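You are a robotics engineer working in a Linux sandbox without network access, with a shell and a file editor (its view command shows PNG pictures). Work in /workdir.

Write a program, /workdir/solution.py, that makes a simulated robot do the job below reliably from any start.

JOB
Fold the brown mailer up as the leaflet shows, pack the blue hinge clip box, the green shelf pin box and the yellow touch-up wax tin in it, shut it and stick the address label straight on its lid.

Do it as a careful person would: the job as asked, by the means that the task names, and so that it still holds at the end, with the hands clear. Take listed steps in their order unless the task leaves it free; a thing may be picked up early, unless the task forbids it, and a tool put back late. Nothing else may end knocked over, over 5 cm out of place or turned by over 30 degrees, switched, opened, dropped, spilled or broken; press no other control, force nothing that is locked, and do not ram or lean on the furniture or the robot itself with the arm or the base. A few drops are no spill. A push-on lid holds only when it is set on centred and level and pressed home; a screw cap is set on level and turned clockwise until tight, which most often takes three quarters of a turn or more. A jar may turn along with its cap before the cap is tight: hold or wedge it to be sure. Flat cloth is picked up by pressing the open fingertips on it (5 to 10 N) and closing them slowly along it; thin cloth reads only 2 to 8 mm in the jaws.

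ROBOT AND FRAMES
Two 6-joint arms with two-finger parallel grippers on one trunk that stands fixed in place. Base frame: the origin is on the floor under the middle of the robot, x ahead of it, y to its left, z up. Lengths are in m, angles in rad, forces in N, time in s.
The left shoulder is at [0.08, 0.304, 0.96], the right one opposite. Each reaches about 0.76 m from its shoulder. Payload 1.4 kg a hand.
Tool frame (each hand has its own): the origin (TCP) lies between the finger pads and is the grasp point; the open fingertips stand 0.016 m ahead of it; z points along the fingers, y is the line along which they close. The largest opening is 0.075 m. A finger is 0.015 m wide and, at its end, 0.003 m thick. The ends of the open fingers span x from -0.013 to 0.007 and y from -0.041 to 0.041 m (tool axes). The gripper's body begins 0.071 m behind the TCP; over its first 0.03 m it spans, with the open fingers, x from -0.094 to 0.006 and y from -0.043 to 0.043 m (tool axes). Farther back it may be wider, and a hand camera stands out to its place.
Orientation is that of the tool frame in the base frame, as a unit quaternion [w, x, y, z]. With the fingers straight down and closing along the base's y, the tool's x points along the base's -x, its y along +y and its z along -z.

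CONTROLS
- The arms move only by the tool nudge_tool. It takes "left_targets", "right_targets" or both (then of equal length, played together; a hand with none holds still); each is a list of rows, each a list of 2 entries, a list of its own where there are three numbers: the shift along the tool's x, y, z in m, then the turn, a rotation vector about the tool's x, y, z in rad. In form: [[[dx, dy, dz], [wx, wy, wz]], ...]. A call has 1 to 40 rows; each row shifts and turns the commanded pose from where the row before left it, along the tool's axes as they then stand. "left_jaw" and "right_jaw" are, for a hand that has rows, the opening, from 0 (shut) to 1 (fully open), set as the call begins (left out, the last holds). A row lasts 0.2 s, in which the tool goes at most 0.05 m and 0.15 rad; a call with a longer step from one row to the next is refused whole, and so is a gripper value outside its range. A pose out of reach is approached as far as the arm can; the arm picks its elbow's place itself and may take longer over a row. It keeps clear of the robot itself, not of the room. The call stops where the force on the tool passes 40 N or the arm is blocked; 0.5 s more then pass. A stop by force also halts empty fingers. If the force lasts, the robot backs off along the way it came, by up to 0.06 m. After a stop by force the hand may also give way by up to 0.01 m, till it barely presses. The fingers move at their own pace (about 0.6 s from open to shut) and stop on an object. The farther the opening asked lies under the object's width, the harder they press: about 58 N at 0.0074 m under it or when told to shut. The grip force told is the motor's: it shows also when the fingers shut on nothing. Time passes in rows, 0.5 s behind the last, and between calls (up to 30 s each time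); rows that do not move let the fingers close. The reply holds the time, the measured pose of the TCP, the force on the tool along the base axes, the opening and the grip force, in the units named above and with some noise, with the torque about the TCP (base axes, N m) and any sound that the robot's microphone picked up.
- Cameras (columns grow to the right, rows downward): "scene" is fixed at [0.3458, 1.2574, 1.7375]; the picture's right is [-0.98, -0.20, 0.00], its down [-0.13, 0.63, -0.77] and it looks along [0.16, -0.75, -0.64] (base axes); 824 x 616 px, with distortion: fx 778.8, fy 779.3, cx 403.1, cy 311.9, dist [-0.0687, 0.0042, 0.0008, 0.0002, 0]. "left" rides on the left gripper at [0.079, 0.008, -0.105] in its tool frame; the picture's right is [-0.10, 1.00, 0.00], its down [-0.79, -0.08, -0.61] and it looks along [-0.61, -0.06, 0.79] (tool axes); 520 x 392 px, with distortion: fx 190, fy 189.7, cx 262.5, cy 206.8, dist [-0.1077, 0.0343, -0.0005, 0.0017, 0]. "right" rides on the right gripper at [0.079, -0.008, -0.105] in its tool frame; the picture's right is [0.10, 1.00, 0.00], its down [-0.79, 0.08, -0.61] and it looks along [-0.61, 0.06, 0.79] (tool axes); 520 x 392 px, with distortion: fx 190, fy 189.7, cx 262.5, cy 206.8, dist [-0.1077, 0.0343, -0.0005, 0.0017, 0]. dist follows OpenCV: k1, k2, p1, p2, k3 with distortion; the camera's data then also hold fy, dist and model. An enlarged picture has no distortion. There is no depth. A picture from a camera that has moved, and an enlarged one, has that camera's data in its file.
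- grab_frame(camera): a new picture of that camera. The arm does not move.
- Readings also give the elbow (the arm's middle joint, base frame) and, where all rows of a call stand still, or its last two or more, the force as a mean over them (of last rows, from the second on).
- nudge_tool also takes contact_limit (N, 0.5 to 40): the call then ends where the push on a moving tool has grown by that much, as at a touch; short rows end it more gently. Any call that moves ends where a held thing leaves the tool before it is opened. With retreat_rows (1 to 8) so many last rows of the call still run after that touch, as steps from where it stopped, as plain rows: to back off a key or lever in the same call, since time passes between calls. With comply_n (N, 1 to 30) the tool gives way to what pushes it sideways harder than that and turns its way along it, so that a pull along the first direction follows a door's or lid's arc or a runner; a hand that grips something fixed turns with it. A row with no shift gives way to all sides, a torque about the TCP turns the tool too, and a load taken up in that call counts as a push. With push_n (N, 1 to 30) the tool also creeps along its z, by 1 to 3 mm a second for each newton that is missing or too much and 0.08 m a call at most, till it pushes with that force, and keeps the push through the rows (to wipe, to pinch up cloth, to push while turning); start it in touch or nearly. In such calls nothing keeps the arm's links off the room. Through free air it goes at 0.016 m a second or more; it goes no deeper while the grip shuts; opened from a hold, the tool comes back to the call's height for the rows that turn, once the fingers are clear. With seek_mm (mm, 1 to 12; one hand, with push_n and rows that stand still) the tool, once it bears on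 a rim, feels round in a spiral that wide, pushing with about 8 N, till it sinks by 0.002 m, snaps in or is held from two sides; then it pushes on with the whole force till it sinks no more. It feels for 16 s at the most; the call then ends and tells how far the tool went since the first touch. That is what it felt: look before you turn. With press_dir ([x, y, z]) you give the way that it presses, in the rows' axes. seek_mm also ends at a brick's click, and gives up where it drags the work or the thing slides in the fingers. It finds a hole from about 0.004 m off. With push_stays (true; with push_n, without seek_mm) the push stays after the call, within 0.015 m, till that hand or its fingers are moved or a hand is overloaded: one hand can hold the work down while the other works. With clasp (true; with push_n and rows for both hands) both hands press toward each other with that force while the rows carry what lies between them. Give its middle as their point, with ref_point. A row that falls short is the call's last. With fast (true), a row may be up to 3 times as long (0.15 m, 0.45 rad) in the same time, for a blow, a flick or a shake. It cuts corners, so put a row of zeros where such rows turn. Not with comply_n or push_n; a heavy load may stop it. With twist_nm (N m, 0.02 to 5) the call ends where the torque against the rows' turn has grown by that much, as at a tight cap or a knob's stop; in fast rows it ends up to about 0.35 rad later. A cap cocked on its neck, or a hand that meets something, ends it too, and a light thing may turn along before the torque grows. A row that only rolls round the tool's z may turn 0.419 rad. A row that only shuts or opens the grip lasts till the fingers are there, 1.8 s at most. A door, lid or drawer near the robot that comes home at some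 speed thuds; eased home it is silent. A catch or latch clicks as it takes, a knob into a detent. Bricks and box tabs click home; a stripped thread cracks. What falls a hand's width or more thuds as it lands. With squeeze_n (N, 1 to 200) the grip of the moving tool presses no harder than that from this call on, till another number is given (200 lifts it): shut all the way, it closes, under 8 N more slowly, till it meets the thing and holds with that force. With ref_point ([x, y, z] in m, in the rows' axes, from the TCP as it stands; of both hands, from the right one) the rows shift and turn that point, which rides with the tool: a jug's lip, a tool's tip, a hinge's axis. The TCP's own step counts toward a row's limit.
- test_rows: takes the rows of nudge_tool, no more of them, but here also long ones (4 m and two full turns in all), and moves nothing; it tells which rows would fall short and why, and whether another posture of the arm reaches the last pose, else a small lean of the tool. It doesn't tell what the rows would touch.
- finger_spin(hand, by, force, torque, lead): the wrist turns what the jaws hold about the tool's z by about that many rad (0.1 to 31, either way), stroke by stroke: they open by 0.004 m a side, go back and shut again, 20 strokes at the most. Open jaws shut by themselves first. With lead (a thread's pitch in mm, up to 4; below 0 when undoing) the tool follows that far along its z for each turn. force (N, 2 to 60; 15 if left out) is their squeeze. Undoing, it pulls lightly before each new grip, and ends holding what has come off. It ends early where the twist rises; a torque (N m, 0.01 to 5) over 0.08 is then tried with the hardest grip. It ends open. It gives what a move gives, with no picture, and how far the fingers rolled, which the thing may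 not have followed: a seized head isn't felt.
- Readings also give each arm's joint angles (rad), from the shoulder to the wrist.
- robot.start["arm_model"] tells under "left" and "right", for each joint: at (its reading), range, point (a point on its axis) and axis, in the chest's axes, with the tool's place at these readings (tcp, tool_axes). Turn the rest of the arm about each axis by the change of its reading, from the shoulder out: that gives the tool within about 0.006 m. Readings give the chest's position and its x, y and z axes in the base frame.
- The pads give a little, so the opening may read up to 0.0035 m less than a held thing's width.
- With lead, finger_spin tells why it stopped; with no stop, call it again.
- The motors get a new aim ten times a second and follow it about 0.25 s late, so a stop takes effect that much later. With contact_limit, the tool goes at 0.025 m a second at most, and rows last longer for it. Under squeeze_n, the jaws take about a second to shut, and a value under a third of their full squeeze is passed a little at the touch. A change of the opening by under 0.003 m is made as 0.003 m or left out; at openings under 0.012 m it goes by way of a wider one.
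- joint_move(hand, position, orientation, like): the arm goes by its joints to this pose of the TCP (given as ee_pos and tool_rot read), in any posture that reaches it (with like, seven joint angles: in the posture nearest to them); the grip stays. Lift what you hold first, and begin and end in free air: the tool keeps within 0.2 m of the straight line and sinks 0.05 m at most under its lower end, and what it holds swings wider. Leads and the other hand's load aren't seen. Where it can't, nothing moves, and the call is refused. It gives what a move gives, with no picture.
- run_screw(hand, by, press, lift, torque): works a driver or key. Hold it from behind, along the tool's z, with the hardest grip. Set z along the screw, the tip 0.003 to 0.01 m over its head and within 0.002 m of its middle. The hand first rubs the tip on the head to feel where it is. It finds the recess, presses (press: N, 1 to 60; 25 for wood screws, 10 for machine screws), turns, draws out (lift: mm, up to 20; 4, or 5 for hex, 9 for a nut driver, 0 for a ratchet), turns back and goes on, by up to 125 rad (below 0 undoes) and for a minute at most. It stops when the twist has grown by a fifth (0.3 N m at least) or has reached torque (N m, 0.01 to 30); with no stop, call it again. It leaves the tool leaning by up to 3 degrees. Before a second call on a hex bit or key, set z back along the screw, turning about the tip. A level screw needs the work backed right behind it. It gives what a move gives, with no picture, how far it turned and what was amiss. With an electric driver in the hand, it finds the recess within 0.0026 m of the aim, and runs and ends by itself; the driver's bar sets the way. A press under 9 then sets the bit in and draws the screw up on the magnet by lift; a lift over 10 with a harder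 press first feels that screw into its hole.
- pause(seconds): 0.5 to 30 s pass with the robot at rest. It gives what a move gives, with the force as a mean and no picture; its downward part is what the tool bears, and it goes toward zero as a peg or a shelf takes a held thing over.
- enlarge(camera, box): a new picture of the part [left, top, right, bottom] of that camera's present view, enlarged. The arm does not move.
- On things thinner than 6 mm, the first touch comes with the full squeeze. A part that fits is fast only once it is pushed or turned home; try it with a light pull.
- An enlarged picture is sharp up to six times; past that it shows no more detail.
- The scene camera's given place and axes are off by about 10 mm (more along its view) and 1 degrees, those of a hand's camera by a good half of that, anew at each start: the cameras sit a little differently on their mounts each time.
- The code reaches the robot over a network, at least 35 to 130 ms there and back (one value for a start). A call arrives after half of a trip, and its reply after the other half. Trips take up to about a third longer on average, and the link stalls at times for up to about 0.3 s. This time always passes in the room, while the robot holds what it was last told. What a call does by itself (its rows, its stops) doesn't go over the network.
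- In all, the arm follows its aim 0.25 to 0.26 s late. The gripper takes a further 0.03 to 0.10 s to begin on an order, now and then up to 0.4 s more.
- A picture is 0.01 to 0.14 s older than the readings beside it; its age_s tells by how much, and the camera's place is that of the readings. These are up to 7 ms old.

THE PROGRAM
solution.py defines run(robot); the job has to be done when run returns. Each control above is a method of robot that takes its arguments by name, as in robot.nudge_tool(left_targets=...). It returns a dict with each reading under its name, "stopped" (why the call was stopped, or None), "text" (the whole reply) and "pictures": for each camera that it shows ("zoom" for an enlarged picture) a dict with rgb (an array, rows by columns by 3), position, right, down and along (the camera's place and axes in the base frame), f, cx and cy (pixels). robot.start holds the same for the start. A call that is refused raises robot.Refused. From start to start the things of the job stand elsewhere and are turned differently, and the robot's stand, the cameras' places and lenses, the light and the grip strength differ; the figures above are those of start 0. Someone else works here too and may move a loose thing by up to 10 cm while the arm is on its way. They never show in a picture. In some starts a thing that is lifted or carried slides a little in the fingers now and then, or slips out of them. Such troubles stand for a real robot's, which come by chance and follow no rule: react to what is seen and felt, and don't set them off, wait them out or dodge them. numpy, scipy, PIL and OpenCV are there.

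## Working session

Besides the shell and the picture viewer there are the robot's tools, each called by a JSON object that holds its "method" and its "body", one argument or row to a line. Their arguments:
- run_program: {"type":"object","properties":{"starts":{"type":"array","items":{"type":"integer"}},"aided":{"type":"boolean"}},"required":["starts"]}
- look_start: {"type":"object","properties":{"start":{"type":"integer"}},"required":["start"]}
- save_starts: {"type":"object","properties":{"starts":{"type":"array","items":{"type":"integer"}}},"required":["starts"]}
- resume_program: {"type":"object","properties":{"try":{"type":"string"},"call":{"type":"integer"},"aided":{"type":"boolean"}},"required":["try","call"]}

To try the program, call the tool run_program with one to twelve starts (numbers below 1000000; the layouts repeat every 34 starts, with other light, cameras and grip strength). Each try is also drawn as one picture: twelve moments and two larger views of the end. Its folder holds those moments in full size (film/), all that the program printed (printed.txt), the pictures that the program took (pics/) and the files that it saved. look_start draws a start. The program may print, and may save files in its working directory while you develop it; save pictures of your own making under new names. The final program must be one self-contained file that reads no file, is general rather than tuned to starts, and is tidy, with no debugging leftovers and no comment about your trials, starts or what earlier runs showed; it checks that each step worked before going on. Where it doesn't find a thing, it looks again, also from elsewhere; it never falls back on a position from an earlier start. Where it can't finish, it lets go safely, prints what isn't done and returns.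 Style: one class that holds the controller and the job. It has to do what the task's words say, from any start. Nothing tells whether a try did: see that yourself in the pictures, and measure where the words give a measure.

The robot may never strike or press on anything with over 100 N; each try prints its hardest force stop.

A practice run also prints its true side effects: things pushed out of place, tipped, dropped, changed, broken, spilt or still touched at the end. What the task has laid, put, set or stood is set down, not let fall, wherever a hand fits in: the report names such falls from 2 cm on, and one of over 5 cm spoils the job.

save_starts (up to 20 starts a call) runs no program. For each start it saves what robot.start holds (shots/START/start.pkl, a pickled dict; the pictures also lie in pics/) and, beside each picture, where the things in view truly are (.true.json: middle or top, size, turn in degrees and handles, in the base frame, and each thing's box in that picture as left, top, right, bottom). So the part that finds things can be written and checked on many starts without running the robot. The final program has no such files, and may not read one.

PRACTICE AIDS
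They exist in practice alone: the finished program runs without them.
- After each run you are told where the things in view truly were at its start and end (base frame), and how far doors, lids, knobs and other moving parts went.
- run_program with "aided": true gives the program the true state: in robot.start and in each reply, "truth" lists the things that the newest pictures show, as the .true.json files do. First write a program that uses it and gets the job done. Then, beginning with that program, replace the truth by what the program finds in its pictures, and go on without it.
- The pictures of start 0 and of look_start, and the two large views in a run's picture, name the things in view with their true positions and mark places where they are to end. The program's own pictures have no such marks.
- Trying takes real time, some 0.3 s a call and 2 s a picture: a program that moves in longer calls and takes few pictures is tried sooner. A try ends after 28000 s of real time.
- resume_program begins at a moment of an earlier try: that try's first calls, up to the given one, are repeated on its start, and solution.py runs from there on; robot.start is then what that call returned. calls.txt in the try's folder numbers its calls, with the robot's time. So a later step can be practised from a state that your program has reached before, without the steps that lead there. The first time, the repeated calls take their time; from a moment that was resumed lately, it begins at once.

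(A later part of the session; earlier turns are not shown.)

```bash
cd /workdir && cat src/d_control.py
```

```text
# Where the right hand holds the base down while a wall is folded: out, y and the fingers' attitude.
WALL_HOLDS = {'back wall': (-0.01, -0.03, (80, 46, 80)), 'front wall': (0.035, 0.026, (30, 23, 88))}
# The wall's angle, the ear's angle and the fingers' slant while a wall is turned up; last, where it is let go.
WALL_STAGES = {'back wall': ((0, 42, 0), (45, 36, 10), (72, 18, 30), (92, 0, 35), (98, -13, 39), (66, 2, 37)),
               'front wall': ((0, 42, -10), (35, 38, 20), (60, 24, 42), (88, 2, 52), (100, -11, 50), (68, 0, 55))}

# The pushing finger's attitude (toward, tilt, roll) by the angle of the flap that it pushes.
FRONT_PUSH = ((20, 65, 25, 90), (60, 60, 32, 90), (90, 58, 42, 85), (105, 55, 45, 55), (120, 52, 45, 15),
              (135, 50, 45, -10), (150, 45, 44, -20))


def scheduled(table, at):
    first, *others = np.transpose(table)
    return [np.interp(at, first, column) for column in others]


class Unfinished(Exception):
    """A step could not be done."""


class MailerJob:
    """The two arms' controller and the job that it does."""

    def __init__(self, robot):
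        self.robot, self.reading = robot, robot.start
        self.arms = {}
        for hand in HANDS:
            model = arm_model(robot.start['arm_model'][hand], np.array(robot.start['chest position']))
            self.arms[hand] = SimpleNamespace(model=model, offset=np.zeros(6), mount=np.eye(4), jaw=1.0)
            self.adopt(hand)
        self.scene_error = np.eye(4)
        self.box, self.angles = None, dict.fromkeys(NAMES[1:], 0.0)
        self.sightings, self.survey, self.clicks = [], [], 0
        self.trouble, self.carrying = None, False

    # ------------------------------------------------------------ moving

    def call(self, control, **arguments):
        reply = getattr(self.robot, control)(**arguments)
        if 'left_ee_pos' in reply:
            self.reading = reply
        self.clicks += sum(line.count('click') for line in reply['text'].splitlines() if line.startswith('heard'))
        return reply

    def read_joints(self, hand):
        return np.array(self.reading[f'{hand}_joint angles'])[JOINTS]

    def read_pose(self, hand):
        w, x, y, z = self.reading[f'{hand}_tool_rot']
        return pose(Rotation.from_quat([x, y, z, w]).as_matrix(), self.reading[f'{hand}_ee_pos'])

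    def correction(self, hand, q, offset):
        """What turns a pose reckoned from the motors into the true one."""
        model = self.arms[hand].model
        return forward(model, q + offset)[0] @ inverse(forward(model, q)[0])

    def torques(self, hand):
        """The joints' outside load, from how far they stand off their command."""
        arm, q = self.arms[hand], self.read_joints(hand)
        return STIFFNESS * (solve_joints(arm.model, arm.sent, q)[0] - q - arm.lag)

    def true_pose(self, hand):
        offset = self.arms[hand].offset - FLEX * self.torques(hand)
        return self.correction(hand, self.read_joints(hand), offset) @ self.read_pose(hand)

    def felt(self, hand):
        """The force with which the fingertip pushes."""
        M, J, _ = forward(self.arms[hand].model, self.read_joints(hand))
        J = J[:3] + np.cross(J[3:].T, M[:3, :3] @ TIP).T
        trust = 1 / (STIFFNESS * FRICTION_LAG)
        return np.linalg.lstsq(J.T * trust[:, None], trust * self.torques(hand), rcond=None)[0]

    def adopt(self, hand):
        """Takes the hand's present pose as its aim, as the robot does after a stop."""
        arm = self.arms[hand]
        arm.sent, arm.lag, arm.force, arm.adrift = self.read_pose(hand), np.zeros(6), np.zeros(6), True
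        arm.aim, arm.q = self.true_pose(hand), self.read_joints(hand) + arm.offset

    def command_for(self, hand, aim, force):
        """The pose to ask for so that the soft, sticky joints bring the fingertip to the aim and push with the force.

        The force has six entries: its last three are a torque about the fingertip.
        """
        arm = self.arms[hand]
        q, _ = solve_joints(arm.model, aim, arm.q)
        arm.lag = np.clip(arm.lag + 4 * (q - arm.q), -FRICTION_LAG, FRICTION_LAG)
        arm.q, arm.aim, arm.force = q, aim, force
        torque = forward(arm.model, q)[1].T @ np.r_[force[:3], force[3:] + np.cross(aim[:3, :3] @ TIP, force[:3])]
        asked = q - arm.offset + torque * (1 / STIFFNESS + FLEX) + arm.lag
        return forward(arm.model, np.clip(asked, arm.model.limits[:, 0] + 0.01, arm.model.limits[:, 1] - 0.01))[0]

    def go(self, paths, speed=0.22, jaws=None, still=0, **options):
        """Plays a path of poses, or of poses with forces, for each hand named. Tells whether it ran to its end."""
        jaws, steps = jaws or {}, {}
        for hand in {**paths, **jaws}:
            arm, path = self.arms[hand], paths.get(hand, [])
            path = [(w, []) if isinstance(w, np.ndarray) else w for w in [(arm.aim, arm.force), *path]]
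            steps[hand] = [(M, np.pad(force, (0, 6 - len(force)))) for M, force in path]
        legs = max(2, *map(len, steps.values()))
        steps = {hand: s + s[-1:] * (legs - len(s)) for hand, s in steps.items()}
        commands = []
        for i in range(legs - 1):
            need = max(max(far / speed, turn / 0.68, np.linalg.norm(s[i + 1][1] - s[i][1]) / 20)
                       for s in steps.values() for far, turn in [gap(s[i][0], s[i + 1][0])])
            count = max(1, int(np.ceil(need / 0.2 - 1e-6)))
            commands += [{hand: self.command_for(hand, between(s[i][0], s[i + 1][0], u), (1 - u) * s[i][1] + u * s[i + 1][1])
                          for hand, s in steps.items()} for u in np.arange(1, count + 1) / count]
        return self.send(commands + commands[-1:] * still, jaws, options)

    def in_rows(self, commands):
        """The commands with more put in between wherever a step is too long for one row."""
        rows, last = [], {hand: self.arms[hand].sent for hand in commands[0]}
        for wanted in commands:
            parts = max(int(max((far + 0.016 * turn) / 0.049, turn / 0.148)) + 1
                        for hand in wanted for far, turn in [gap(last[hand], wanted[hand])])
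            rows += [{hand: between(last[hand], M, (k + 1) / parts) for hand, M in wanted.items()} for k in range(parts)]
            last = wanted
        return rows

    def send(self, commands, jaws, options):
        """Plays the commands. Card that comes off the fingers stops a call; then the rest is played on."""
        for hand, jaw in jaws.items():
            self.arms[hand].jaw = float(np.clip(jaw, 0, 1))
        orders, slips = {f'{hand}_jaw': self.arms[hand].jaw for hand in jaws}, 0
        while commands:
            commands, arguments = self.in_rows(commands), {**options, **orders}
            for hand in commands[0]:
                poses = [self.arms[hand].sent] + [row[hand] for row in commands[:40]]
                shifts = [inverse(a) @ b for a, b in zip(poses, poses[1:])]
                arguments[f'{hand}_targets'] = [[d[:3, 3].tolist(), rlog(d[:3, :3]).tolist()] for d in shifts]
                self.arms[hand].sent = poses[-1]
            reply, orders = self.call('nudge_tool', **arguments), {}
            self.trouble = reply['stopped'] or ('out of reach' if 'hand out of reach' in reply['text'] else None)
            if not self.trouble:
                commands = commands[40:]
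                continue
            reset = [hand for hand in HANDS if reply['stopped'] or f'{hand} hand out of reach' in reply['text']]
            resting = {hand: self.arms[hand].sent for hand in reset if hand not in commands[0]}
            for hand in reset:
                self.arms[hand].sent, self.arms[hand].adrift = self.read_pose(hand), True
            row = re.search(r'stopped in row (\d+)', reply['text'])
            if 'left the tool' in self.trouble and not self.carrying and slips < 4:
                slips += 1
                commands = [{**resting, **c} for c in commands[min(int(row[1]) if row else 1, len(commands)) - 1:]]
                continue
            for hand in commands[0]:
                sent = self.arms[hand].sent
                self.adopt(hand)
                self.arms[hand].sent = sent
            if resting:
                trouble = self.trouble
                self.send([resting], {}, {})
                self.trouble = trouble
            return False
        return True

    def anchor(self, hand):
        """In free air: gives the robot an absolute aim again after a stop has left it in doubt."""
        arm = self.arms[hand]
        if arm.adrift:
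            x, y, z, w = Rotation.from_matrix(arm.sent[:3, :3]).as_quat().tolist()
            self.call('joint_move', hand=hand, position=arm.sent[:3, 3].tolist(), orientation=[w, x, y, z])
            arm.adrift = False

    def wait(self, seconds):
        self.call('pause', seconds=float(seconds))

    def within_reach(self, hand, aim):
        """The aim, leant away from the shoulder about its fingertip as far as the arm's length asks for."""
        model, tip = self.arms[hand].model, apply(aim, TIP)
        across = np.cross(unit((tip - model.points[0]) * [1, 1, 0]), UP)
        q = model.at
        for _ in range(12):
            q, error = solve_joints(model, aim, np.where(np.arange(6) == 2, np.maximum(q, 0.7), q), 0.05)
            lack = 0.52 * (np.cos(q[2] / 2) - np.cos(STRAIGHTEST / 2)) + error
            if lack < 0.001:
                break
            aim = tip_at(tip, rexp(across * min(lack / 0.25, 0.15)) @ aim[:3, :3])
        return aim

    def settle(self, hands, most=10, rounds=3, close=0.002, along=(1, 1, 1)):
        """Takes up the load that keeps the fingertips off their aims. Tells how far off they still are."""
        counted = self.box[:3, :3] * along @ self.box[:3, :3].T
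        for left in range(rounds, -1, -1):
            off = {hand: counted @ (apply(self.arms[hand].aim, TIP) - apply(self.true_pose(hand), TIP)) for hand in hands}
            worst = max(map(np.linalg.norm, off.values()))
            if worst < close or not left:
                return worst
            paths = {}
            for hand in hands:
                arm = self.arms[hand]
                M, J, _ = forward(arm.model, arm.q)
                J = J[:3] + np.cross(J[3:].T, M[:3, :3] @ TIP).T
                more = np.pad(counted @ np.linalg.solve(J * (1 / STIFFNESS + FLEX) @ J.T, off[hand]), (0, 3))
                paths[hand] = [(arm.aim, np.clip(arm.force + more, np.minimum(arm.force, -most), np.maximum(arm.force, most)))]
            self.go(paths, still=1)

    # ------------------------------------------------------------ seeing

    def view_of(self, camera, picture):
        view = make_view(picture)
        view.camera = camera
        if camera in HANDS:
            view.q, view.sag = self.read_joints(camera), FLEX * self.torques(camera) * self.arms[camera].force.any()
        return self.corrected(view)

    def corrected(self, view):
        if view.camera in HANDS:
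            arm = self.arms[view.camera]
            view.pose = view.prior = self.correction(view.camera, view.q, arm.offset - view.sag) @ view.told @ arm.mount
        else:
            view.pose = view.prior = self.scene_error @ view.told
        return view

    def look(self, camera):
        return self.view_of(camera, self.call('grab_frame', camera=camera)['pictures'][camera])

    def track(self, spans=None, cameras=HANDS):
        """Brings the box's pose and the angles of the creases named up to date from new pictures."""
        fit = measure_mailer([self.look(c) for c in cameras], self.box, self.angles, spans or {})
        if fit.score > 0.42:
            self.box, self.angles = fit.box, fit.angles
        return fit

    def recognise(self, guesses, free, cameras):
        """Takes up the one of the guessed sets of fold angles that fits new pictures best, refined."""
        views = [self.look(c) for c in cameras]
        fit = max((fit_mailer(views, self.box, {**self.angles, **guess}, free, (0.008, 0.06)) for guess in guesses),
                  key=evidence)
        self.box, self.angles = fit.box, fit.angles
        return fit

    def note_sighting(self, view, slack):
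        """Measures where a hand's camera stands to the flat blank."""
        fit = fit_mailer([view], self.box, {}, box_slack=(1e-5, 1e-5), camera_slack=slack)
        if fit.score < 0.5:
            fit = locate_blank(view)
            view.prior = self.box @ inverse(fit.box) @ fit.poses[0]
            if gap(view.prior, view.told)[1] > 0.3:
                return
        else:
            view.prior = fit.poses[0]
        fit = fit_mailer([view], self.box, {}, box_slack=(1e-5, 1e-5), camera_slack=(0.05, 0.2), widths=(3, 2, 1.5, 1.5))
        if fit.score > 0.48 and fit.count > 60:
            lever = apply(view.pose, [0, 0, 0.15]) - view.pose[:3, 3]
            swing = np.block([[np.eye(3), np.cross(np.eye(3), lever).T * -1], [np.zeros((3, 3)), np.eye(3)]])
            doubt = fit.covariance[3:, 3:] + swing @ np.diag(np.repeat([0.0007, 0.002], 3) ** 2) @ swing.T
            self.sightings.append(SimpleNamespace(hand=view.camera, q=view.q, told=view.told, box=self.box, pose=view.pose,
                                                  weight=np.linalg.inv(np.linalg.cholesky(doubt))))

    def solve_calibration(self):
        """Finds the joints' offsets, the cameras' mounting errors and the blank's pose that explain the sightings."""
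        spread = np.r_[np.tile([0.01, 0.015, 0.02, 0.04, 0.04, 0.04, 0.006, 0.006, 0.008, 0.012, 0.012, 0.012], 2),
                       0.1, 0.1, 0.5]

        def unpack(x):
            hands = {hand: (p[:6], pose(rexp(p[9:]), p[6:9])) for hand, p in zip(HANDS, x[:24].reshape(2, 12))}
            return hands, pose(rexp(UP * x[26]) @ self.box[:3, :3], self.box[:3, 3] + [*x[24:26], 0])

        def misfits(x):
            hands, box = unpack(x)
            out = []
            for s in self.sightings:
                offset, mount = hands[s.hand]
                camera = s.box @ inverse(box) @ self.correction(s.hand, s.q, offset) @ s.told @ mount
                out.append(s.weight @ np.r_[camera[:3, 3] - s.pose[:3, 3], rlog(camera[:3, :3] @ s.pose[:3, :3].T)])
            return np.array(out)

        x = np.zeros(27)
        while self.sightings:
            x = least_squares(lambda x: np.r_[misfits(x).ravel(), x / spread], x, x_scale=spread, loss='soft_l1',
                              f_scale=2, max_nfev=15, ftol=1e-4).x
            errors = np.linalg.norm(misfits(x), axis=1)
            if errors.max() < 7:
                break
            del self.sightings[errors.argmax()]
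        hands, self.box = unpack(x)
        for hand, arm in self.arms.items():
            arm.q = arm.q - arm.offset + hands[hand][0]
            arm.offset, arm.mount = hands[hand]
            arm.aim = forward(arm.model, arm.q)[0]
        self.misfit = errors

    def find_blank(self, views):
        fits = [locate_blank(view) for view in views]
        support = [sum((g.score - 0.3) * g.count for g in fits if np.less(gap(f.box, g.box), (0.07, 0.2)).all())
                   + 0.1 * f.score * f.count for f in fits]
        best = fits[int(np.argmax(support))]
        return best.box if best.score > 0.48 and best.count > 100 else None

    def survey_pose(self, hand, middle, toward, tilt, roll, x, out, height):
        s = -SIDE[hand]
        R = axes(lean(-s * toward, tilt), turn_z(s * roll) @ [-1, 0, 0])
        return tip_at([x, middle + s * out, BENCH + height], R)

    def calibrate(self):
        self.box = self.find_blank([self.view_of(c, p) for c, p in self.robot.start['pictures'].items()])
        x, middle = 0.41, np.clip(self.box[1, 3], -0.05, 0.1)
        for hand in HANDS:
            self.anchor(hand)
        stations = ((0, 10, 0, 0.03, 0.22, 0.22), (0, 0, -70, -0.03, 0.18, 0.15), (90, 35, -60, 0, 0.1, 0.12),
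                    (90, 42, 0, 0.02, 0.08, 0.12), (0, 5, 25, 0.0, 0.12, 0.13), (20, 35, 0, 0.1, 0.11, 0.2),
                    (0, 10, -25, 0.03, 0.3, 0.2))
        for i, (toward, tilt, roll, dx, out, height) in enumerate(stations):
            self.go({hand: [self.survey_pose(hand, middle, toward, tilt, roll, x + dx, out, height)] for hand in HANDS},
                    still=2)
            for hand in HANDS:
                view = self.look(hand)
                self.survey.append(view)
                self.note_sighting(view, (0.015, 0.06) if i < 2 else (0.008, 0.03))
            self.solve_calibration()
```

```bash
cd /workdir && cat src/e_fold.py
```

```text
    # ------------------------------------------------------------ sliding the mailer

    def upright(self, hand, p, force=(0, 0, 0)):
        return self.within_reach(hand, tip_at(p, axes(-UP, [-1, 0, 0]))), np.array(force, float)

    def drag(self, points, goal, press=9):
        """Presses a fingertip of each hand on the given point of the card and moves both till the box is at the goal."""
        def at(hand, box, z, force=(0, 0, 0)):
            return self.upright(hand, apply(box, [*points[hand], z]), force)
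        self.go({h: [at(h, self.box, 0.1), at(h, self.box, 0.015)] for h in HANDS}, jaws={h: 0 for h in HANDS})
        turn, shift = wrap(heading_of(goal) - heading_of(self.box)), goal[:3, 3] - self.box[:3, 3]
        stages = [pose(turn_z(turn * u) @ self.box[:3, :3], self.box[:3, 3] + shift * u) for u in np.linspace(0, 1, 6)]
        paths = {}
        for h in HANDS:
            pulls = [0.52 * press * unit(apply(b, [*points[h], 0]) - apply(a, [*points[h], 0]) + 1e-9)
                     for a, b in zip(stages, stages[1:])]
            paths[h] = [at(h, self.box, CARD, -UP * press), at(h, self.box, CARD, pulls[0] - UP * press)]
            paths[h] += [at(h, box, CARD, pull - UP * press) for box, pull in zip(stages[1:], pulls)]
        self.go(paths, speed=0.07, still=1)
        self.settle(HANDS, 7, 2, 0.006, (1, 1, 0))
        self.box = goal
        for h in HANDS: self.log('dragged', h)
        self.go({h: [at(h, goal, CARD), at(h, goal, 0.02), at(h, goal, 0.13)] for h in HANDS}, still=1)

    # ------------------------------------------------------------ folding

    def spot(self, hand, out, y, z, toward=0, tilt=0, roll=0, force=(0, 0, 0)):
        """A fingertip's pose and force in the box frame, X counted toward the hand's own side.

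        The fingers lean by tilt, inward at toward 0 and to the back at 90. Roll swings the camera outward.
        """
        flip = np.array([SIDE[hand], 1, 1])
        camera = turn_z(roll) @ [0, -1, 0] if np.isscalar(roll) else np.array(roll)
        R = axes(lean(180 - toward, tilt) * flip, camera * flip)
        return self.within_reach(hand, self.box @ tip_at(flip * [out, y, z], R)), self.box[:3, :3] @ (flip * force)

    def tip(self, hand):
        return apply(inverse(self.box) @ self.true_pose(hand), TIP) * [SIDE[hand], 1, 1]

    def lookout(self, hand):
        return self.spot(hand, 0.13, -0.03, 0.16, 20, 22, 30)

    def shifted(self, hand, place, out=0.0, y=0.0, z=0.0):
        M = place[0] if isinstance(place, tuple) else place
        return self.within_reach(hand, pose(p=self.box[:3, :3] @ [SIDE[hand] * out, y, z]) @ M)

    def backed(self, hand, by):
        return self.arms[hand].aim @ pose(p=[0, 0, -by])

    def pressing(self, hand, out, y, toward, tilt, roll, force=(0, 0, -16)):
        """The way down to the card and the press that holds it on the bench."""
        z = CARD + 0.004 * cos_sin(tilt)[1]
        return [self.spot(hand, out, y, z + 0.012, toward, tilt, roll), self.spot(hand, out, y, z, toward, tilt, roll),
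                self.spot(hand, out, y, z, toward, tilt, roll, force)]

    def unpress(self, hand):
        """Takes a pressing hand off the card; the jaws part a little, since the card may cling to their tips."""
        self.go({hand: [self.arms[hand].aim, self.backed(hand, 0.008)]}, speed=0.05)
        self.go({hand: [self.backed(hand, 0.003)]}, jaws={hand: 0.15}, still=1)

    def lift_rim(self, hand, crease, outward, width, angle, push, attitude, dwell=0, fade=0.6):
        """Presses the outer finger's pad against the rim of a flap that lies flat, and carries it up by friction."""
        crease, outward, half = np.array(crease), np.array(outward), self.arms[hand].jaw * OPENING / 2

        def at(r, z, inward=0.0, up=0.0):
            M, force = self.spot(hand, *(crease + r * outward), z, *attitude, force=(*(-inward * outward), up))
            return M @ pose(p=[0, half * np.sign(M[2, 1]), 0]), force

        def pad():
            M = inverse(self.box) @ self.true_pose(hand)
            p = apply(M, TIP - [0, half * np.sign(M[2, 1]), 0])
            return (p[:2] * [SIDE[hand], 1] - crease) @ outward, p[2]
        self.go({hand: [at(width + 0.009, 0.012)]}, speed=0.1)
        self.go({hand: [at(width + 0.007, 0, 0, -2.5)]}, speed=0.05)
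        z = np.clip(pad()[1], -0.003, 0.001)
        self.go({hand: [at(width, z, 3, -2.5), at(width, z, push + 1, -2)]}, speed=0.03)
        self.log(f'rim {np.multiply(pad(), 1e3).round(1)}', hand)
        radius = np.clip(pad()[0], width - 0.006, width + 0.006)
        self.go({hand: [at(radius * c, z + radius * s, push * (1 - fade * s), c - (1 - fade / 1.2) * push * s)
                        for c, s in map(cos_sin, np.linspace(0, angle, 7)[1:])]}, speed=0.05, still=dwell)
        self.log(f'lifted {np.multiply(pad(), 1e3).round(1)}', hand)
        c, s = cos_sin(angle)
        self.go({hand: [at(radius * c + 0.002, z + radius * s), at(width + 0.006, z + radius * s + 0.005)]}, speed=0.1)
        self.log('left', hand)

    def hold_down(self, hand, out, y, attitude):
        path = self.pressing(hand, out, y, *attitude)
        if self.arms[hand].force.any():
            if gap(self.arms[hand].aim, path[-1][0])[0] < 0.012 and gap(self.arms[hand].aim, path[-1][0])[1] < 0.15:
                return
            self.leave(hand)
        self.go({hand: [self.shifted(hand, path[0], z=0.06)]}, jaws={hand: 0})
        self.go({hand: path}, speed=0.1)

    def fold_wall(self, wall):
        """Stands the front or the back wall up: by its left ear at first, then by pushing it far over."""
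        ear = f'left {wall.split()[0]} ear'
        for _ in range(9):
            angle = self.angles[wall]
            if angle > 73:
                return
            if angle < 25 and self.angles[ear] < 11:
                self.lift_ear(wall)
            else:
                self.hold_down('right', *WALL_HOLDS[wall])
                if angle < 40 or self.angles[ear] > 6:
                    self.raise_wall(wall, ear)
                else:
                    (self.push_back_wall if wall == 'back wall' else self.push_front_wall)()
            self.go({'left': [self.lookout('left')]}, still=1)
            self.anchor('left')
            self.track({wall: (0, 110), ear: (-10, 50)}, cameras=['left'])
        raise Unfinished(f'the {wall} does not stand')

    def lift_ear(self, wall):
        """Gives the wall's left ear a first bend, so that a finger can get under it."""
        hand, way = 'left', 1 if wall == 'back wall' else -1
        self.hold_down('right', -0.005, 0.02 * way, (-15, 25, 50) if way > 0 else (20, 25, 70))
        self.go({hand: [self.spot(hand, 0.16, 0.08 * way, 0.05, 0, 13, 0)]}, jaws={hand: 0.5})
        self.lift_rim(hand, (EAR_X, 0.08 * way), (1, 0), 0.0523, 48, 5, (0, 13, 0), 3)
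        self.go({hand: [self.spot(hand, 0.17, 0.08 * way, 0.07, 0, 13, 0)]})

    def ear_grip(self, hand, wall, angle, ear, slant):
        """The pose in which the jaws pinch the wall's ear at these fold angles, slanting toward the wall's crease."""
        flip, way = np.array([SIDE[hand], 1, 1]), -1 if wall == 'front wall' else 1
        (c, s), (ce, se), (cs, ss) = cos_sin(angle), cos_sin(ear), cos_sin(slant)
        radial = np.array([0, way * c, s])
        outward = np.array([ce, -way * s * se, c * se])
        R = axes(-(cs * outward + ss * radial) * flip, way * (ss * outward - cs * radial) * flip)
        p = np.array([EAR_X, way * WALL_Y, CARD / 2]) + 0.031 * radial + 0.035 * outward
        return self.box @ tip_at(p * flip, R, np.array([-0.002, 0, 0.006]))

    def follow(self, hand, poses, **options):
        """Goes through the poses, taking the path up again where loose card has slipped in the jaws."""
        if not self.go({hand: poses}, **options):
            self.go({hand: poses[-1:]}, **options)

    def raise_wall(self, wall, ear):
        """Takes the ear between the jaws, turns the wall up by it and bends the ear back into the wall's plane."""
        hand, angle, (*stages, rest) = 'left', self.angles[wall], WALL_STAGES[wall]
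        if angle > 25:
            stages = [(angle, self.angles[ear] + 5, rest[2])] + [s for s in stages if s[0] > 80]
        grip = self.ear_grip(hand, wall, *stages[0])
        before = grip @ pose(p=[0, 0, -0.04]) if angle > 25 else self.shifted(hand, grip, 0.048)
        self.go({hand: [self.shifted(hand, before, 0.012, 0, 0.04)]}, jaws={hand: 0.3})
        self.go({hand: [before]}, speed=0.1)
        self.go({hand: [grip]}, speed=0.06)
        self.go({}, jaws={hand: 0}, still=6, squeeze_n=20)
        for a, b in zip(stages, stages[1:]):
            self.follow(hand, [self.ear_grip(hand, wall, *u) for u in np.linspace(a, b, 5)[1:]])
        self.wait(9)
        self.log('dwelt', hand)
        self.follow(hand, [self.ear_grip(hand, wall, *u) for u in np.linspace(stages[-1], rest, 4)[1:]])
        self.go({}, jaws={hand: 0.35}, still=2, squeeze_n=200)
        self.go({hand: [self.backed(hand, 0.04), self.shifted(hand, self.backed(hand, 0.04), z=0.04),
                        self.spot(hand, 0.18, -0.03, 0.14, 10, 25, 10)]})
        self.angles.update({wall: 52, ear: 0})

    def overbend(self, hand, at, start, angle, stiffness, dwell=8):
        """Pushes a flap from its start far beyond where it is to rest, and keeps it there till the crease has set."""
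        for a0, a1 in zip(*(lambda a: (a, a[1:]))(np.linspace(start, angle, 4))):
            self.go({hand: [at(a, push=stiffness * min(a - start, 70)) for a in np.linspace(a0, a1, 5)[1:]]}, speed=0.06)
            self.log(f'push {a1:.0f}', hand)
        self.settle([hand], 110 * stiffness)
        self.log('settled', hand)
        self.wait(dwell)
        self.log('dwelt', hand)
        self.go({hand: [at(a, push=stiffness * p) for a, p in ((angle - 20, 35), (angle - 45, 7))]}, speed=0.08)

    def push_back_wall(self, angle=148):
        hand, start = 'left', self.angles['back wall']

        def at(a, off=0.0, out=None, push=0.0):
            (c, s), u = cos_sin(a), np.clip((a - 70) / 70, 0, 1)
            y, z = WALL_Y + 0.046 * c + (off + 0.007) * s, CARD / 2 + 0.046 * s - (off + 0.007) * c
            return self.spot(hand, out or 0.082 - 0.012 * u, y, z, -8, 63 - 23 * u, 0, (0, -push * s, push * c))
        first = at(start, 0.012, 0.17)
        self.go({hand: [self.shifted(hand, first, z=z) for z in (0.06, 0)]}, jaws={hand: 0})
        self.go({hand: [at(start, 0.012)]}, speed=0.07)
        self.overbend(hand, at, start, angle, 0.075)
        last = at(88, 0.015, 0.17)
        self.go({hand: [at(88, 0.015), last, self.shifted(hand, last, z=0.07)]})
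        self.angles['back wall'] = 85

    def push_front_wall(self, angle=148):
        hand, start = 'left', self.angles['front wall']

        def at(a, off=0.0, push=0.0):
            c, s = cos_sin(a)
            y = WALL_Y + max(0.046 * c + 0.007 * s, 0.0585 * c + 0.003) if a < 90 else WALL_Y + 0.046 * c + 0.007 * s
            return self.spot(hand, 0.05, -y - off, max(CARD / 2 + 0.046 * s - 0.007 * c, 0.004),
                             *scheduled(FRONT_PUSH, a), (0, push * max(s, c), push * c))
        first = at(start, 0.012)
        self.go({hand: [self.shifted(hand, first, z=0.05)]}, jaws={hand: 0})
        self.go({hand: [first]}, speed=0.1)
        self.log('behind', hand)
        self.overbend(hand, at, start, angle, 0.07)
        last = at(88, 0.015)
        self.go({hand: [last, self.shifted(hand, last, 0.03, 0, 0.06)]})
        self.angles['front wall'] = 85

    def squeeze_flap(self, hand, place, rows, sweep=True):
        """Slides the parted jaws in astride a panel, sweeping its flap along, and squeezes the flap flat to the panel.

        place(past, across, push) is the fingertips' pose so far past the crease and so far to the side it folds to.
        """
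        opening = 0.038
        inside = opening / 2 - 0.004
        first = -0.02 - opening / 2 if sweep else inside
        self.go({hand: [self.shifted(hand, place(-0.06, first, 0), z=z) for z in (0.06, 0.009)]}, jaws={hand: opening / OPENING})
        self.go({hand: [place(*u) for u in ((-0.042, first, 0), (-0.038, 0, 0), (-0.025, inside, 1), (-0.005, inside, 2),
                                            (0.015, inside, 2.5))]}, speed=0.06, still=1)
        self.settle([hand], 6, close=0.003)
        self.log('deep', hand)
        self.go({hand: [place(0.015, 0.004, 1.5)]}, speed=0.02, jaws={hand: 0}, still=rows, squeeze_n=15)
        self.log(f'shut {self.reading[hand + "_gripper_width"]}', hand)
        out = [place(past, inside, 0) for past in (0.005, -0.035, -0.055)]
        self.go({hand: out[:2] + [self.shifted(hand, out[2], z=z) for z in (0.034, 0.07)]}, speed=0.1,
                jaws={hand: opening / OPENING}, squeeze_n=200)

    def squeeze_ear(self, hand, end, rows):
        name, way = f'{hand} {end} ear', 1 if end == 'back' else -1

        def place(past, across, push):
            return self.spot(hand, EAR_X - past, way * (WALL_Y - across), 0.026, 0, *((44, -87) if way > 0 else (38, -82)),
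                             (-push, 0, 0))
        self.squeeze_flap(hand, place, rows, self.angles[name] < 40)
        self.angles[name] = 86

    def fold_ears(self, hand):
        for end in ('back', 'front'):
            name, rows = f'{hand} {end} ear', 6
            for _ in range(4):
                if self.angles[name] > 77:
                    break
                self.hold_down(OTHER[hand], 0.045, 0, (10, 23, 88))
                self.squeeze_ear(hand, end, rows)
                self.go({hand: [self.lookout(hand)]}, still=1)
                self.track({name: (-10, 120), f'{end} wall': (50, 100)}, cameras=[hand])
                rows += 10
            else:
                raise Unfinished(f'the {name} does not stay in')
        self.leave(OTHER[hand])

    def astride(self, hand, out, z, tilt, slant, force=(0, 0, 0), y=-0.008, half=0.0):
        """A pose whose jaws close across the side wall. The point given lies half outside of their middle."""
        (c, s), (cs, ss) = cos_sin(tilt), cos_sin(slant)
        toward, total = np.degrees(np.arctan2(ss, s * cs)), np.degrees(np.arccos(c * cs))
        return self.spot(hand, out - half * c, y, z + half * s, toward, total, 0, force)

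    def lift_side(self, hand):
        self.go({hand: [self.spot(hand, 0.215, 0, 0.1, 0, 13, 0)]}, jaws={hand: 0.5})
        self.lift_rim(hand, ((TOP_X + INNER_X) / 2, 0), (1, 0), 0.06, 62, 7.5, (0, 13, 0), 6, 0.2)
        self.go({hand: [self.spot(hand, 0.225, 0, 0.1, 0, 13, 0)]})

    def raise_side(self, hand):
        """Takes the inner wall between the jaws and draws the side up by it, so that the outer wall's crease sets."""
        def at(outer, inner, off=0.0, up=0.0, push=0.0):
            (c, s), (ci, si) = cos_sin(outer), cos_sin(inner)
            return self.astride(hand, OUTER_X + 0.0626 * c + 0.035 * ci + off, CARD / 2 + 0.0626 * s + 0.035 * si + up,
                                90 - inner, 15, (-push * s, 0, 0), -0.02)
        self.go({hand: [at(0, 42, 0.055, 0.07)]}, jaws={hand: 0.4})
        self.go({hand: [at(0, 42, 0.052, -0.008), at(0, 42, 0.02, -0.008), at(4, 42, -0.005, -0.003)]}, speed=0.07)
        self.log('around', hand)
        self.go({hand: [at(6, 44)]}, jaws={hand: 0}, still=6, squeeze_n=20)
        self.log(f'shut {self.reading[hand + "_gripper_width"]}', hand)
        self.follow(hand, [at(*u, push=2.2) for u in np.linspace((6, 44), (88, 92), 7)[1:]], speed=0.1)
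        self.wait(8)
        self.log('dwelt', hand)
        self.follow(hand, [at(*u) for u in np.linspace((88, 92), (56, 66), 4)[1:]], speed=0.1)
        self.go({}, jaws={hand: 0.35}, still=2, squeeze_n=200)
        self.go({hand: [self.backed(hand, 0.05), self.shifted(hand, self.backed(hand, 0.05), z=0.03)]})

    def roll_side(self, hand):
        """One finger backs the outer wall while the other rolls the inner wall over; then the palm presses its tabs home."""
        opening, face, foot, clicks = 0.048, OUTER_X + CARD / 2, 0.09, self.clicks

        def at(out, z, tilt, slant, force=(0, 0, 0), half=opening / 2):
            return self.astride(hand, out, z, tilt, slant, force, np.interp(slant, (25, 50), (-0.008, 0.026)), half)

        def palm(z, rub, push):
            M, force = at(foot, z, 0, 50, (7, 0, -rub), -0.009)
            return M, np.r_[force - UP * push, np.cross(M[:3, :3] @ (PALM_EDGE - TIP), -UP * push)]
        self.go({hand: [at(0.235, 0.15, 45, 10), at(0.235, 0.03, 45, 10)]}, jaws={hand: opening / OPENING})
        self.go({hand: [at(0.19, 0.03, 45, 20, (-1, 0, 0)), at(0.135, 0.042, 45, 36, (-2, 0, 0))]}, speed=0.07)
        self.log('over', hand)
        self.follow(hand, [at(face, 0.04, 45, 42, (-3, 0, -1))], speed=0.05, still=1)
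        self.follow(hand, [at(face, *u, (-2.5, 0, -1.5)) for u in ((0.038, 30, 46), (0.036, 15, 49), (0.036, 0, 50))],
                    speed=0.04, still=1)
        self.log('rolled', hand)
        self.follow(hand, [at(face, 0.03, 0, 50, (0, 0, -1), 0.005)], speed=0.02, jaws={hand: 0}, still=7, squeeze_n=35)
        self.log(f'shut {self.reading[hand + "_gripper_width"]} {self.reading[hand + "_grasp_force"]}', hand)
        self.go({hand: [at(face, 0.03, 0, 50, (6, 0, -1), 0.005)]})
        self.follow(hand, [palm(0.03, 1, 0)], speed=0.02, jaws={hand: 0.24}, still=1, squeeze_n=200)
        self.follow(hand, [palm(0.015, 4, 2)], speed=0.02, still=1)
        self.log('rubbed', hand)
        for push in (8, 14, 19):
            if self.clicks - clicks >= 2 or not self.go({hand: [palm(0.013, 3, push)]}, speed=0.02, still=2):
                break
            self.log(f'palm {push}', hand)
        self.shot()
        self.follow(hand, [at(face, 0.014, 0, 50, half=0.005)], jaws={hand: 0.4}, still=2)
        self.go({hand: [at(face, 0.08, 0, 45, half=0.005)]}, speed=0.12)
        return self.clicks - clicks >= 2

    def seat_tabs(self, hand):
        """Presses on the rolled wall's top, harder and harder, till both of its tabs have clicked home."""
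        def at(z, push=0):
            return self.spot(hand, 0.094, 0, z, 0, 5, 85, (0, 0, -push))
        self.go({hand: [at(0.12), at(0.08)]}, jaws={hand: 0.5}, still=1)
        self.settle([hand], 3, 1)
        clicks = self.clicks
        for push in (3, 12, 19, 25, 31):
            self.go({hand: [at(0.063, push)]}, speed=0.03, still=2)
            self.log(f'seat {push}', hand)
            if self.clicks - clicks >= 2 and push > 15:
                break
        self.go({hand: [at(0.063), at(0.09)]})
        return self.clicks - clicks >= 2

    def fold_side(self, hand):
        outer, top, inner = (f'{hand} {part}' for part in ('outer wall', 'wall top', 'inner wall'))
        for _ in range(9):
            if self.angles[outer] > 78:
                self.leave(OTHER[hand])
                if self.seat_tabs(hand):
                    self.angles.update({outer: 90, top: 85, inner: 95, 'front wall': 88, 'back wall': 88,
                                        f'{hand} front ear': 90, f'{hand} back ear': 90})
                    return self.go({hand: [self.lookout(hand)]})
                guesses = [(90, 72, 108), (50, 42, 63)]
            else:
                self.hold_down(OTHER[hand], 0.015, -0.01, (60, 29, 0))
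                if self.angles[outer] > 30:
                    self.roll_side(hand)
                    guesses = [(90, 72, 108), (50, 42, 63), (45, 3, 9)]
                elif self.angles[outer] + self.angles[top] + self.angles[inner] > 7:
                    self.raise_side(hand)
                    guesses = [(47, 3, 9), (20, 3, 9), (0, 3, 7)]
                else:
                    self.lift_side(hand)
                    guesses = [(0, 3, 7)]
            self.go({hand: [self.lookout(hand)]}, still=1)
            self.anchor(hand)
            self.recognise([dict(zip((outer, top, inner), guess)) for guess in guesses], {outer: 10, top: 3, inner: 10}, [hand])
        raise Unfinished(f'the {hand} side wall is not locked')

    def slide(self, goal):
        """Takes the front wall between the jaws and slides the box to the goal."""
        hand = 'left' if goal[1, 3] + self.box[1, 3] > 0 else 'right'

        def at(z):
            return self.spot(hand, 0.045, -WALL_Y - 0.003, z, 0, 12, 90)
        self.go({hand: [at(0.12), at(0.08)]}, jaws={hand: 0.45})
        self.go({hand: [at(0.036)]}, speed=0.1)
        self.go({}, jaws={hand: 0}, still=6, squeeze_n=20)
        start, path = self.box, []
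        for u in np.linspace(0, 1, 5)[1:]:
            self.box = between(start, goal, u)
            path.append(at(0.036))
        self.follow(hand, path, speed=0.1, still=1)
        self.log('slid', hand)
        self.go({}, jaws={hand: 0.45}, still=2, squeeze_n=200)
        self.go({hand: [at(0.1), self.lookout(hand)], OTHER[hand]: [self.lookout(OTHER[hand])] * 2}, still=1)
        self.track()

    def leave(self, hand):
        self.unpress(hand)
        self.go({hand: [self.backed(hand, 0.07), self.lookout(hand)]}, still=1)
```

```bash
cd /workdir && cat src/f_shut.py src/h_label.py src/z_dev.py; cat e2.py; cat e1.py
```

```text
    # ------------------------------------------------------------ shutting

    def pinch(self, hand, above, grip, jaw=0.45, squeeze=20):
        self.go({hand: above}, jaws={hand: jaw})
        self.go({hand: [grip]}, speed=0.08)
        self.go({}, jaws={hand: 0}, still=6, squeeze_n=squeeze)

    def let_go(self, hand, away, jaw=0.45):
        self.go({hand: [self.arms[hand].aim]})
        self.go({}, jaws={hand: jaw}, still=2, squeeze_n=200)
        self.go({hand: away}, still=1)

    def hold_side(self, hand):
        """Takes the locked side wall between the jaws and presses the box down by it."""
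        def at(z, y=-0.02, force=(0, 0, 0)):
            return self.astride(hand, 0.095, z, 0, 38, force, y)
        self.pinch(hand, [at(0.13, -0.05), at(0.08)], at(0.036), squeeze=40)
        self.go({hand: [at(0.036, force=(0, 0, -13))]})

    def on_lid(self, along, ahead, lid=None):
        """The Y and Z of the point so far along the lid from its crease and so far ahead of it."""
        (cw, sw), lid = cos_sin(self.angles['back wall']), self.angles['lid'] if lid is None else lid
        c, s = cos_sin(self.angles['back wall'] + lid)
        return WALL_Y + WALL_SPAN * cw + along * c - ahead * s, CARD / 2 + WALL_SPAN * sw + along * s + ahead * c

    def fold_wing(self, hand, dwell):
        """Turns the lid's wing forward between the jaws, then pushes it on with the outer finger till it is nearly flat."""
        name, half = f'{hand} wing', 0.014

        def held(angle, r=0.024):
            c, s = cos_sin(angle)
            return self.spot(hand, WING_X + r * c, *self.on_lid(0.06, r * s), angle, 52, 90 - angle)

        def pushed(angle, push=0.0, off=0.0):
            c, s = cos_sin(angle)
            return self.spot(hand, WING_X + 0.034 * c + (0.002 + off) * s - half,
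                             *self.on_lid(0.06, 0.034 * s - (0.002 + off) * c, np.interp(angle, (100, 150), (0, -6))),
                             90, 52, 0, (-push * s, -push * c, 0))
        start = self.angles[name]
        if start < 60:
            self.pinch(hand, [self.shifted(hand, held(start, 0.075), z=z) for z in (0.06, 0.015)], held(start), 0.5)
            self.log('pinched', hand)
            self.follow(hand, [held(angle) for angle in np.linspace(start, 92, 7)[1:]])
            self.log('turned', hand)
        else:
            self.go({hand: [self.shifted(hand, pushed(start, 0, 0.008), 0, y, z) for y, z in ((-0.06, 0.04), (-0.04, 0), (0, 0))]},
                    jaws={hand: 2 * half / OPENING})
        self.follow(hand, [pushed(92, 1)], speed=0.03, jaws={hand: 2 * half / OPENING}, still=2, squeeze_n=200)
        self.overbend(hand, pushed, 92, 157, 0.05, dwell)
        self.go({hand: [pushed(85), self.shifted(hand, pushed(85), 0, -0.05, 0.01)]}, speed=0.1)
        self.angles[name] = 88

    def across_lid(self, hand, y, z, pitch, force=(0, 0, 0), back=0.0):
        """A pose whose jaws close across the lid's far edge. The point given lies so far back of their middle."""
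        s, (c, sn) = SIDE[hand], cos_sin(pitch)
        R = rexp([np.radians(pitch), 0, 0]) @ axes(lean(180, 30) * [s, 1, 1], [s, 0, 0])
        M = self.box @ tip_at([s * 0.025, y - back * c, z - back * sn], R)
        return self.within_reach(hand, M), self.box[:3, :3] @ force

    def fold_tuck(self, hand):
        """Turns the tuck flap forward between the jaws, then pushes it on with the upper finger."""
        half, lean = 0.012, 14

        def held(angle, lid, r=0.034, push=0.0):
            c, s = cos_sin(angle)
            return self.across_lid(hand, *self.on_lid(LID_SPAN + r * c, r * s, lid), max(angle + lid, 8), (0, push, 0))

        def pushed(angle, push=0.0):
            c, s = cos_sin(angle)
            return self.across_lid(hand, *self.on_lid(LID_SPAN + 0.038 * c + 0.002 * s, 0.038 * s - 0.002 * c, lean),
                                   np.interp(angle, (60, 90), (72, 55)), (0, np.interp(angle, (60, 120), (0.1, 0.55)) * push, -push), half)
        start, lid = self.angles['tuck flap'], self.angles['lid']
        self.pinch(hand, [held(start, lid, 0.075)], held(start, lid), 0.5, 30)
        self.log('pinched', hand)
        self.follow(hand, [held(angle, 0, push=angle / 70) for angle in np.linspace(start, 75, 6)[1:]])
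        self.log('turned', hand)
        self.wait(7)
        self.follow(hand, [held(60, lean, 0.038)], speed=0.04, still=1)
        self.log('leant', hand)
        self.follow(hand, [pushed(61, 1.5)], speed=0.02, jaws={hand: 2 * half / OPENING}, still=1, squeeze_n=200)
        self.log('opened', hand)
        for angles in ((70, 80, 90), (100, 110, 115)):
            self.go({hand: [pushed(angle, np.interp(angle, (60, 80, 115), (2, 5, 7.5))) for angle in angles]}, speed=0.04, still=1)
            self.log(f'push {angles[-1]}', hand)
        self.wait(4)
        self.go({hand: [pushed(100, 2), pushed(65), self.shifted(hand, pushed(60), 0.02, -0.04, 0.02)]}, speed=0.1)
        self.angles.update({'tuck flap': 68, 'lid': 4})

    def close_lid(self, hand, depth=0.014):
        """Carries the lid down with the tuck flap bent far in between the parted jaws, till the flap is in the box."""
        def wedged(lid, depth, push=0.0, turn=0.0, ahead=0.034):
            c, s = cos_sin(lid)
            return self.across_lid(hand, *self.on_lid(LID_SPAN - depth, ahead, lid), np.interp(lid, (16, 68), (12, 42)),
                                   (0, push * s - turn * c, -push * c - turn * s), -self.arms[hand].jaw * OPENING / 2)

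        def pressed(lid, pitch, push, half):
            c, s = cos_sin(lid)
            return self.across_lid(hand, *self.on_lid(0.068, -0.002, lid), pitch, (0, -push * c, -push * s), half)
        lid = self.angles['lid']
        self.arms[hand].jaw = 0.038 / OPENING
        self.go({hand: [wedged(lid, -0.06, ahead=0.031)]}, jaws={hand: 0.038 / OPENING})
        self.go({hand: [wedged(lid, -0.03, ahead=0.031), wedged(lid + 5, 0, 3, ahead=0.033), wedged(lid + 12, depth, 5.5)]}, speed=0.05, still=1)
        self.log('wedged', hand)
        self.go({hand: [wedged(lid, depth, 5, 1.8) for lid in (22, 30, 38)]}, speed=0.07)
        self.log('moved', hand)
        self.arms[hand].jaw = 0.042 / OPENING
        self.go({hand: [wedged(lid, depth, 5, 1.8) for lid in (46, 54)]}, speed=0.07, jaws={hand: 0.042 / OPENING})
        self.log('moved', hand)
        self.go({hand: [wedged(lid, depth, 5, 1.8) for lid in (61, 68)]}, speed=0.07)
        self.log('moved', hand)
        if self.now('lid') < 55: return
        self.go({hand: [pressed(69, 24, 2, 0.022)]}, speed=0.04)
        self.log('over', hand)
        self.go({hand: [pressed(71, 12, 2.5, 0.032)]}, speed=0.02, jaws={hand: 0.064 / OPENING}, still=1)
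        self.log('in', hand)
        self.go({hand: [pressed(80, 10, 5, 0.032), pressed(90, 8, 8, 0.032), pressed(90, 8, 14, 0.032)]}, speed=0.04, still=2)
        self.log('down', hand)
        self.wait(10)
        self.go({hand: [pressed(90, 8, 0, 0.032), self.shifted(hand, pressed(90, 8, 0, 0.032), z=0.09)]}, speed=0.1)

    # ------------------------------------------------------------ labelling

    def lay_label(self, tilt, camera):
        """Sets the label's far end on the lid, lowers the rest, and lets go while the left hand holds it down."""
        def at(slope, reach=0.066, up=0.0):
            c, s = cos_sin(slope)
            return self.box @ tip_at([LABEL_X, 0.04 - reach * c, LID_Z + reach * s + up], axes(lean(90, tilt), [camera, 0, 0]))

        def finger(z, push=0):
            return self.spot('left', -LABEL_X, 0.022, LID_Z + z, 0, 25, 90, (0, 0, -push))
        droop = 96 - tilt
        self.go({'right': [at(droop, 0.068, 0.015)]}, speed=0.12, still=1)
        self.settle(['right'], 2, 2, 0.0015)
        self.lab('above')
        self.go({'right': [at(droop, 0.068, -0.002)]}, speed=0.03, still=1)
        self.lab('touch')
        self.follow('right', [at(slope) for slope in np.linspace(droop, 8, 5)[1:]], speed=0.03, still=1)
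        self.lab('laid')
        self.go({'left': [finger(0.06), finger(0.015)]}, jaws={'left': 0})
        self.go({'left': [finger(0.002), finger(0.002, 8)]}, speed=0.04, still=2)
        self.lab('held')
        self.go({}, jaws={'right': 0.16}, still=2, squeeze_n=200)
        self.lab('open')
        self.follow('right', [self.shifted('right', at(8), 0, -0.02, 0.002), self.shifted('right', at(8), 0, -0.04, 0.03)], speed=0.03, still=1)
        self.lab('off')
        self.go({'right': [self.shifted('right', at(8), 0.05, -0.03, 0.1), self.lookout('right')]})
        self.go({'left': [finger(0.002), finger(0.03)]}, speed=0.06)

    def rub_label(self):
        """Presses the label on with the left hand's fingertips, row by row."""
        for opening, rows in ((0.014, (0.03, 0.01, -0.01, -0.03)), (0.044, (-0.031, -0.01, 0.01, 0.031))):
            path = [self.spot('left', -LABEL_X, y, LID_Z + z, 90, 0, 0, (0, 0, -push))
                    for y in rows for z, push in ((0.014, 0), (0, 0), (0, 9), (0, 9), (0, 0), (0.014, 0))]
            self.go({'left': path[:1]}, jaws={'left': opening / OPENING})
            self.go({'left': path}, speed=0.07)
            self.lab('dabbed')
        self.go({'left': [self.shifted('left', path[-1], z=0.05), self.lookout('left')]}, still=1)

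import pickle,base64,zlib,time
np.set_printoptions(precision=4,suppress=True,linewidth=200)
def fm(v,n=0): return '['+' '.join(f'{x:.{n}f}' for x in v)+']'
SHORT=lambda k:''.join(w[0] for w in k.split()) if ' ' in k else k
REC=[]
class Dev(MailerJob):
    def __init__(s,robot,ck=None):
        s.n=0; s.truth={}; s.warned=None; s.clicks=0; s.carrying=False; s.trouble=None
        if ck is None: super().__init__(robot)
        else:
            s.__dict__.update(pickle.loads(zlib.decompress(base64.b64decode(ck)))); s.robot=robot; s.angles={**dict.fromkeys(NAMES[1:],0.0),**s.angles}
            for a in s.arms.values(): a.force=np.pad(a.force,(0,6-len(a.force)))
        s.take(robot.start)
    def take(s,r):
        for t in r.get('truth',[]): s.truth[t['name'].replace('brown mailer ','').replace('lid wing','wing')]=dict(t,n=s.n)
    def call(s,control,**a):
        try: r=super().call(control,**a)
        except s.robot.Refused as e:
            print('   REFUSED',s.n,control,str(e)[:200]); raise
        s.n+=1; s.take(r)
        REC.append(dict(n=s.n,control=control,**{h:dict(q=s.read_joints(h),qd=s.arms[h].q-s.arms[h].offset,lag=s.arms[h].lag.copy(),sent=s.arms[h].sent,F=s.arms[h].force,read=s.read_pose(h),f=s.reading[h+'_force']) for h in HANDS}))
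        if control in('nudge_tool','joint_move','pause'):
            ex=[l for l in r['text'].split('\n') if l and not l.startswith(('t:','left_','right_','stops so far','chest','left joints','right joints'))]
            if ex: print('   !!',s.n,' | '.join(ex)[:260])
        for c,p in (r.get('pictures') or {}).items():
            cam=a.get('camera',c); cv2.imwrite(f'p{s.n:03d}_{cam}.png',p['rgb'][:,:,::-1])
            v=s.view_of(cam,p)
            pickle.dump(dict({k:x for k,x in p.items() if k!='rgb'},cam=cam,prior=v.prior,q=getattr(v,'q',None),truth=s.truth,n=s.n,box=s.box,angles=s.angles),open(f'p{s.n:03d}_{cam}.pkl','wb'))
        return r
    def command_for(s,hand,aim,force):
        M=super().command_for(hand,aim,force); arm=s.arms[hand]; e=gap(forward(arm.model,arm.q)[0],aim)
        if (e[0]>0.002 or e[1]>0.02) and s.warned!=(s.n,hand): s.warned=(s.n,hand); print('   IK',s.n+1,hand,fm(e,3),fm(arm.q,2))
        return M
    def track(s,*a,**k):
        f=super().track(*a,**k); free=(a[0] if a else k.get('free')) or {}
        print(f"{s.n:3d} track {f.score:.2f} n{f.count:.0f}",' '.join(f'{SHORT(n)}:{f.angles.get(n,0):.0f}' for n in free),'|',s.state()); return f
    def recognise(s,g,free,*a,**k):
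        f=super().recognise(g,free,*a,**k); print(f"{s.n:3d} recog {f.score:.2f} n{f.count:.0f}",' '.join(f'{SHORT(n)}:{f.angles.get(n,0):.0f}' for n in free),'|',s.state()); return f
    def peek(s,h='left'): s.look(h); s.log('peek')
    def checkpoint(s,name):
        d={k:v for k,v in s.__dict__.items() if k not in('robot','survey','sightings','views')}; d['survey']=[]; d['sightings']=[]
        d['reading']={k:v for k,v in s.reading.items() if k not in('pictures','truth')}
        pickle.dump(d,open(f'ck_{name}.pkl','wb')); print(f'== {name} call {s.n} t={s.reading["t"]:.0f}')
    def tbox(s):
        m=s.truth['brown mailer']; return on_bench(*m['centre'][:2],m['yaw'])
    def now(s,n): return s.truth[n]['now']
    def changed(s,k,v):
        if abs(v-s.__dict__.setdefault('shown',{}).get(k,0))<1.5: return False
        s.shown[k]=v; return True
    def state(s):
        if 'brown mailer' not in s.truth: return ''
        m=s.truth['brown mailer']; D=inverse(s.box)@s.tbox()
        return ' '.join(f"{SHORT(k)}={t['now']:.0f}" for k,t in sorted(s.truth.items()) if 'now' in t and s.changed(k,t['now']))+f" dbox{fm([*D[:2,3]*1e3,heading_of(D)])}"+(f" tilt{m['tilt']}" if m['tilt'] else '')
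    def log(s,tag,h=None):
        o=''
        if h:
            arm=s.arms[h]; M=s.true_pose(h); tip=apply(inverse(s.box)@M,TIP); c=apply(inverse(s.box)@arm.aim,TIP)
            F=s.felt(h)
            o=f"{h[0]} tip{fm(tip*1e3)} err{fm((tip-c)*1e3)} F{fm(s.box[:3,:3].T@F)}"
        print(f"{s.n:3d} {tag} {o}",s.state())
    def shot(s,p=(0,0,0.04),half=0.16):
        c=s.scene_pic; d=apply(s.box,p)-c['position']; z=d@c['along']; u=c['cx']+c['f']*(d@c['right'])/z; v=c['cy']+c['f']*(d@c['down'])/z; k=half*c['f']/z
        u=np.clip(u,k*1.33,823-k*1.33); v=np.clip(v,k,615-k)
        return s.call('enlarge',camera='scene',box=[int(b) for b in (u-k*1.33,v-k,u+k*1.33,v+k)])
def make(robot):
    d=Dev(robot,CK)
    if CK is None: d.scene_pic={k:v for k,v in robot.start['pictures']['scene'].items() if k!='rgb'}
    return d
def lab(d,tag):
    t=d.truth['address label']; B=inverse(d.tbox()); print(d.n,tag,'label',fm(apply(B,t['centre'])*1e3),f"yaw{wrap(t['yaw']-d.truth['brown mailer']['yaw']):.0f} tilt{t['tilt']}",fm((np.array(t['foot_top_z'])-BENCH)*1e3),*[h[0]+fm(apply(B@d.true_pose(h),TIP)*1e3) for h in HANDS],d.state())
Dev.lab=lab
def run(robot):
    d=make(robot)
    d.hold_side('right'); d.fold_wing('left',6); d.go({'left':[d.lookout('left')]},still=1); d.peek('left')
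    d.let_go('right',[d.backed('right',0.06),d.lookout('right')]); d.track()
    d.hold_side('left'); d.fold_wing('right',6); d.go({'right':[d.lookout('right')]},still=1); d.peek('right'); d.angles.update({k:d.now(k) for k in ('lid','left wing','right wing')}); d.track(cameras=['right'])
    h='right'; d.go({h:[d.spot(h,0.1,-0.03,0.24,45,35,50)]}); d.fold_tuck(h); d.go({'right':[d.lookout('right')]},still=1); d.peek('right')
    d.let_go('left',[d.backed('left',0.06),d.spot('left',0.25,-0.01,0.16,20,22,30)]); d.peek('left')
    d.angles.update({k:d.now(k) for k in ('lid','tuck flap')}); d.track()
    d.checkpoint('flaps')
    d.go({h:[d.spot(h,0.1,-0.03,0.24,45,35,50)]}); d.close_lid(h); d.go({'right':[d.lookout('right')]},still=1); d.peek('right'); d.shot((0,0,0.1),0.2); d.wait(10); d.peek('right')
def run(robot):
    d=make(robot); d.go({'left':[d.spot('left',0.13,0.02,0.14,0,25,90)]})
    lab0=Dev.lab
    def lab2(s,tag): s.look('left' if tag in('above','touch','laid') else 'right'); lab0(s,tag)
    Dev.lab=lab2
    d.lay_label(50,1); d.lab('x'); d.rub_label(); d.look('left'); d.wait(5); d.lab('end')
```

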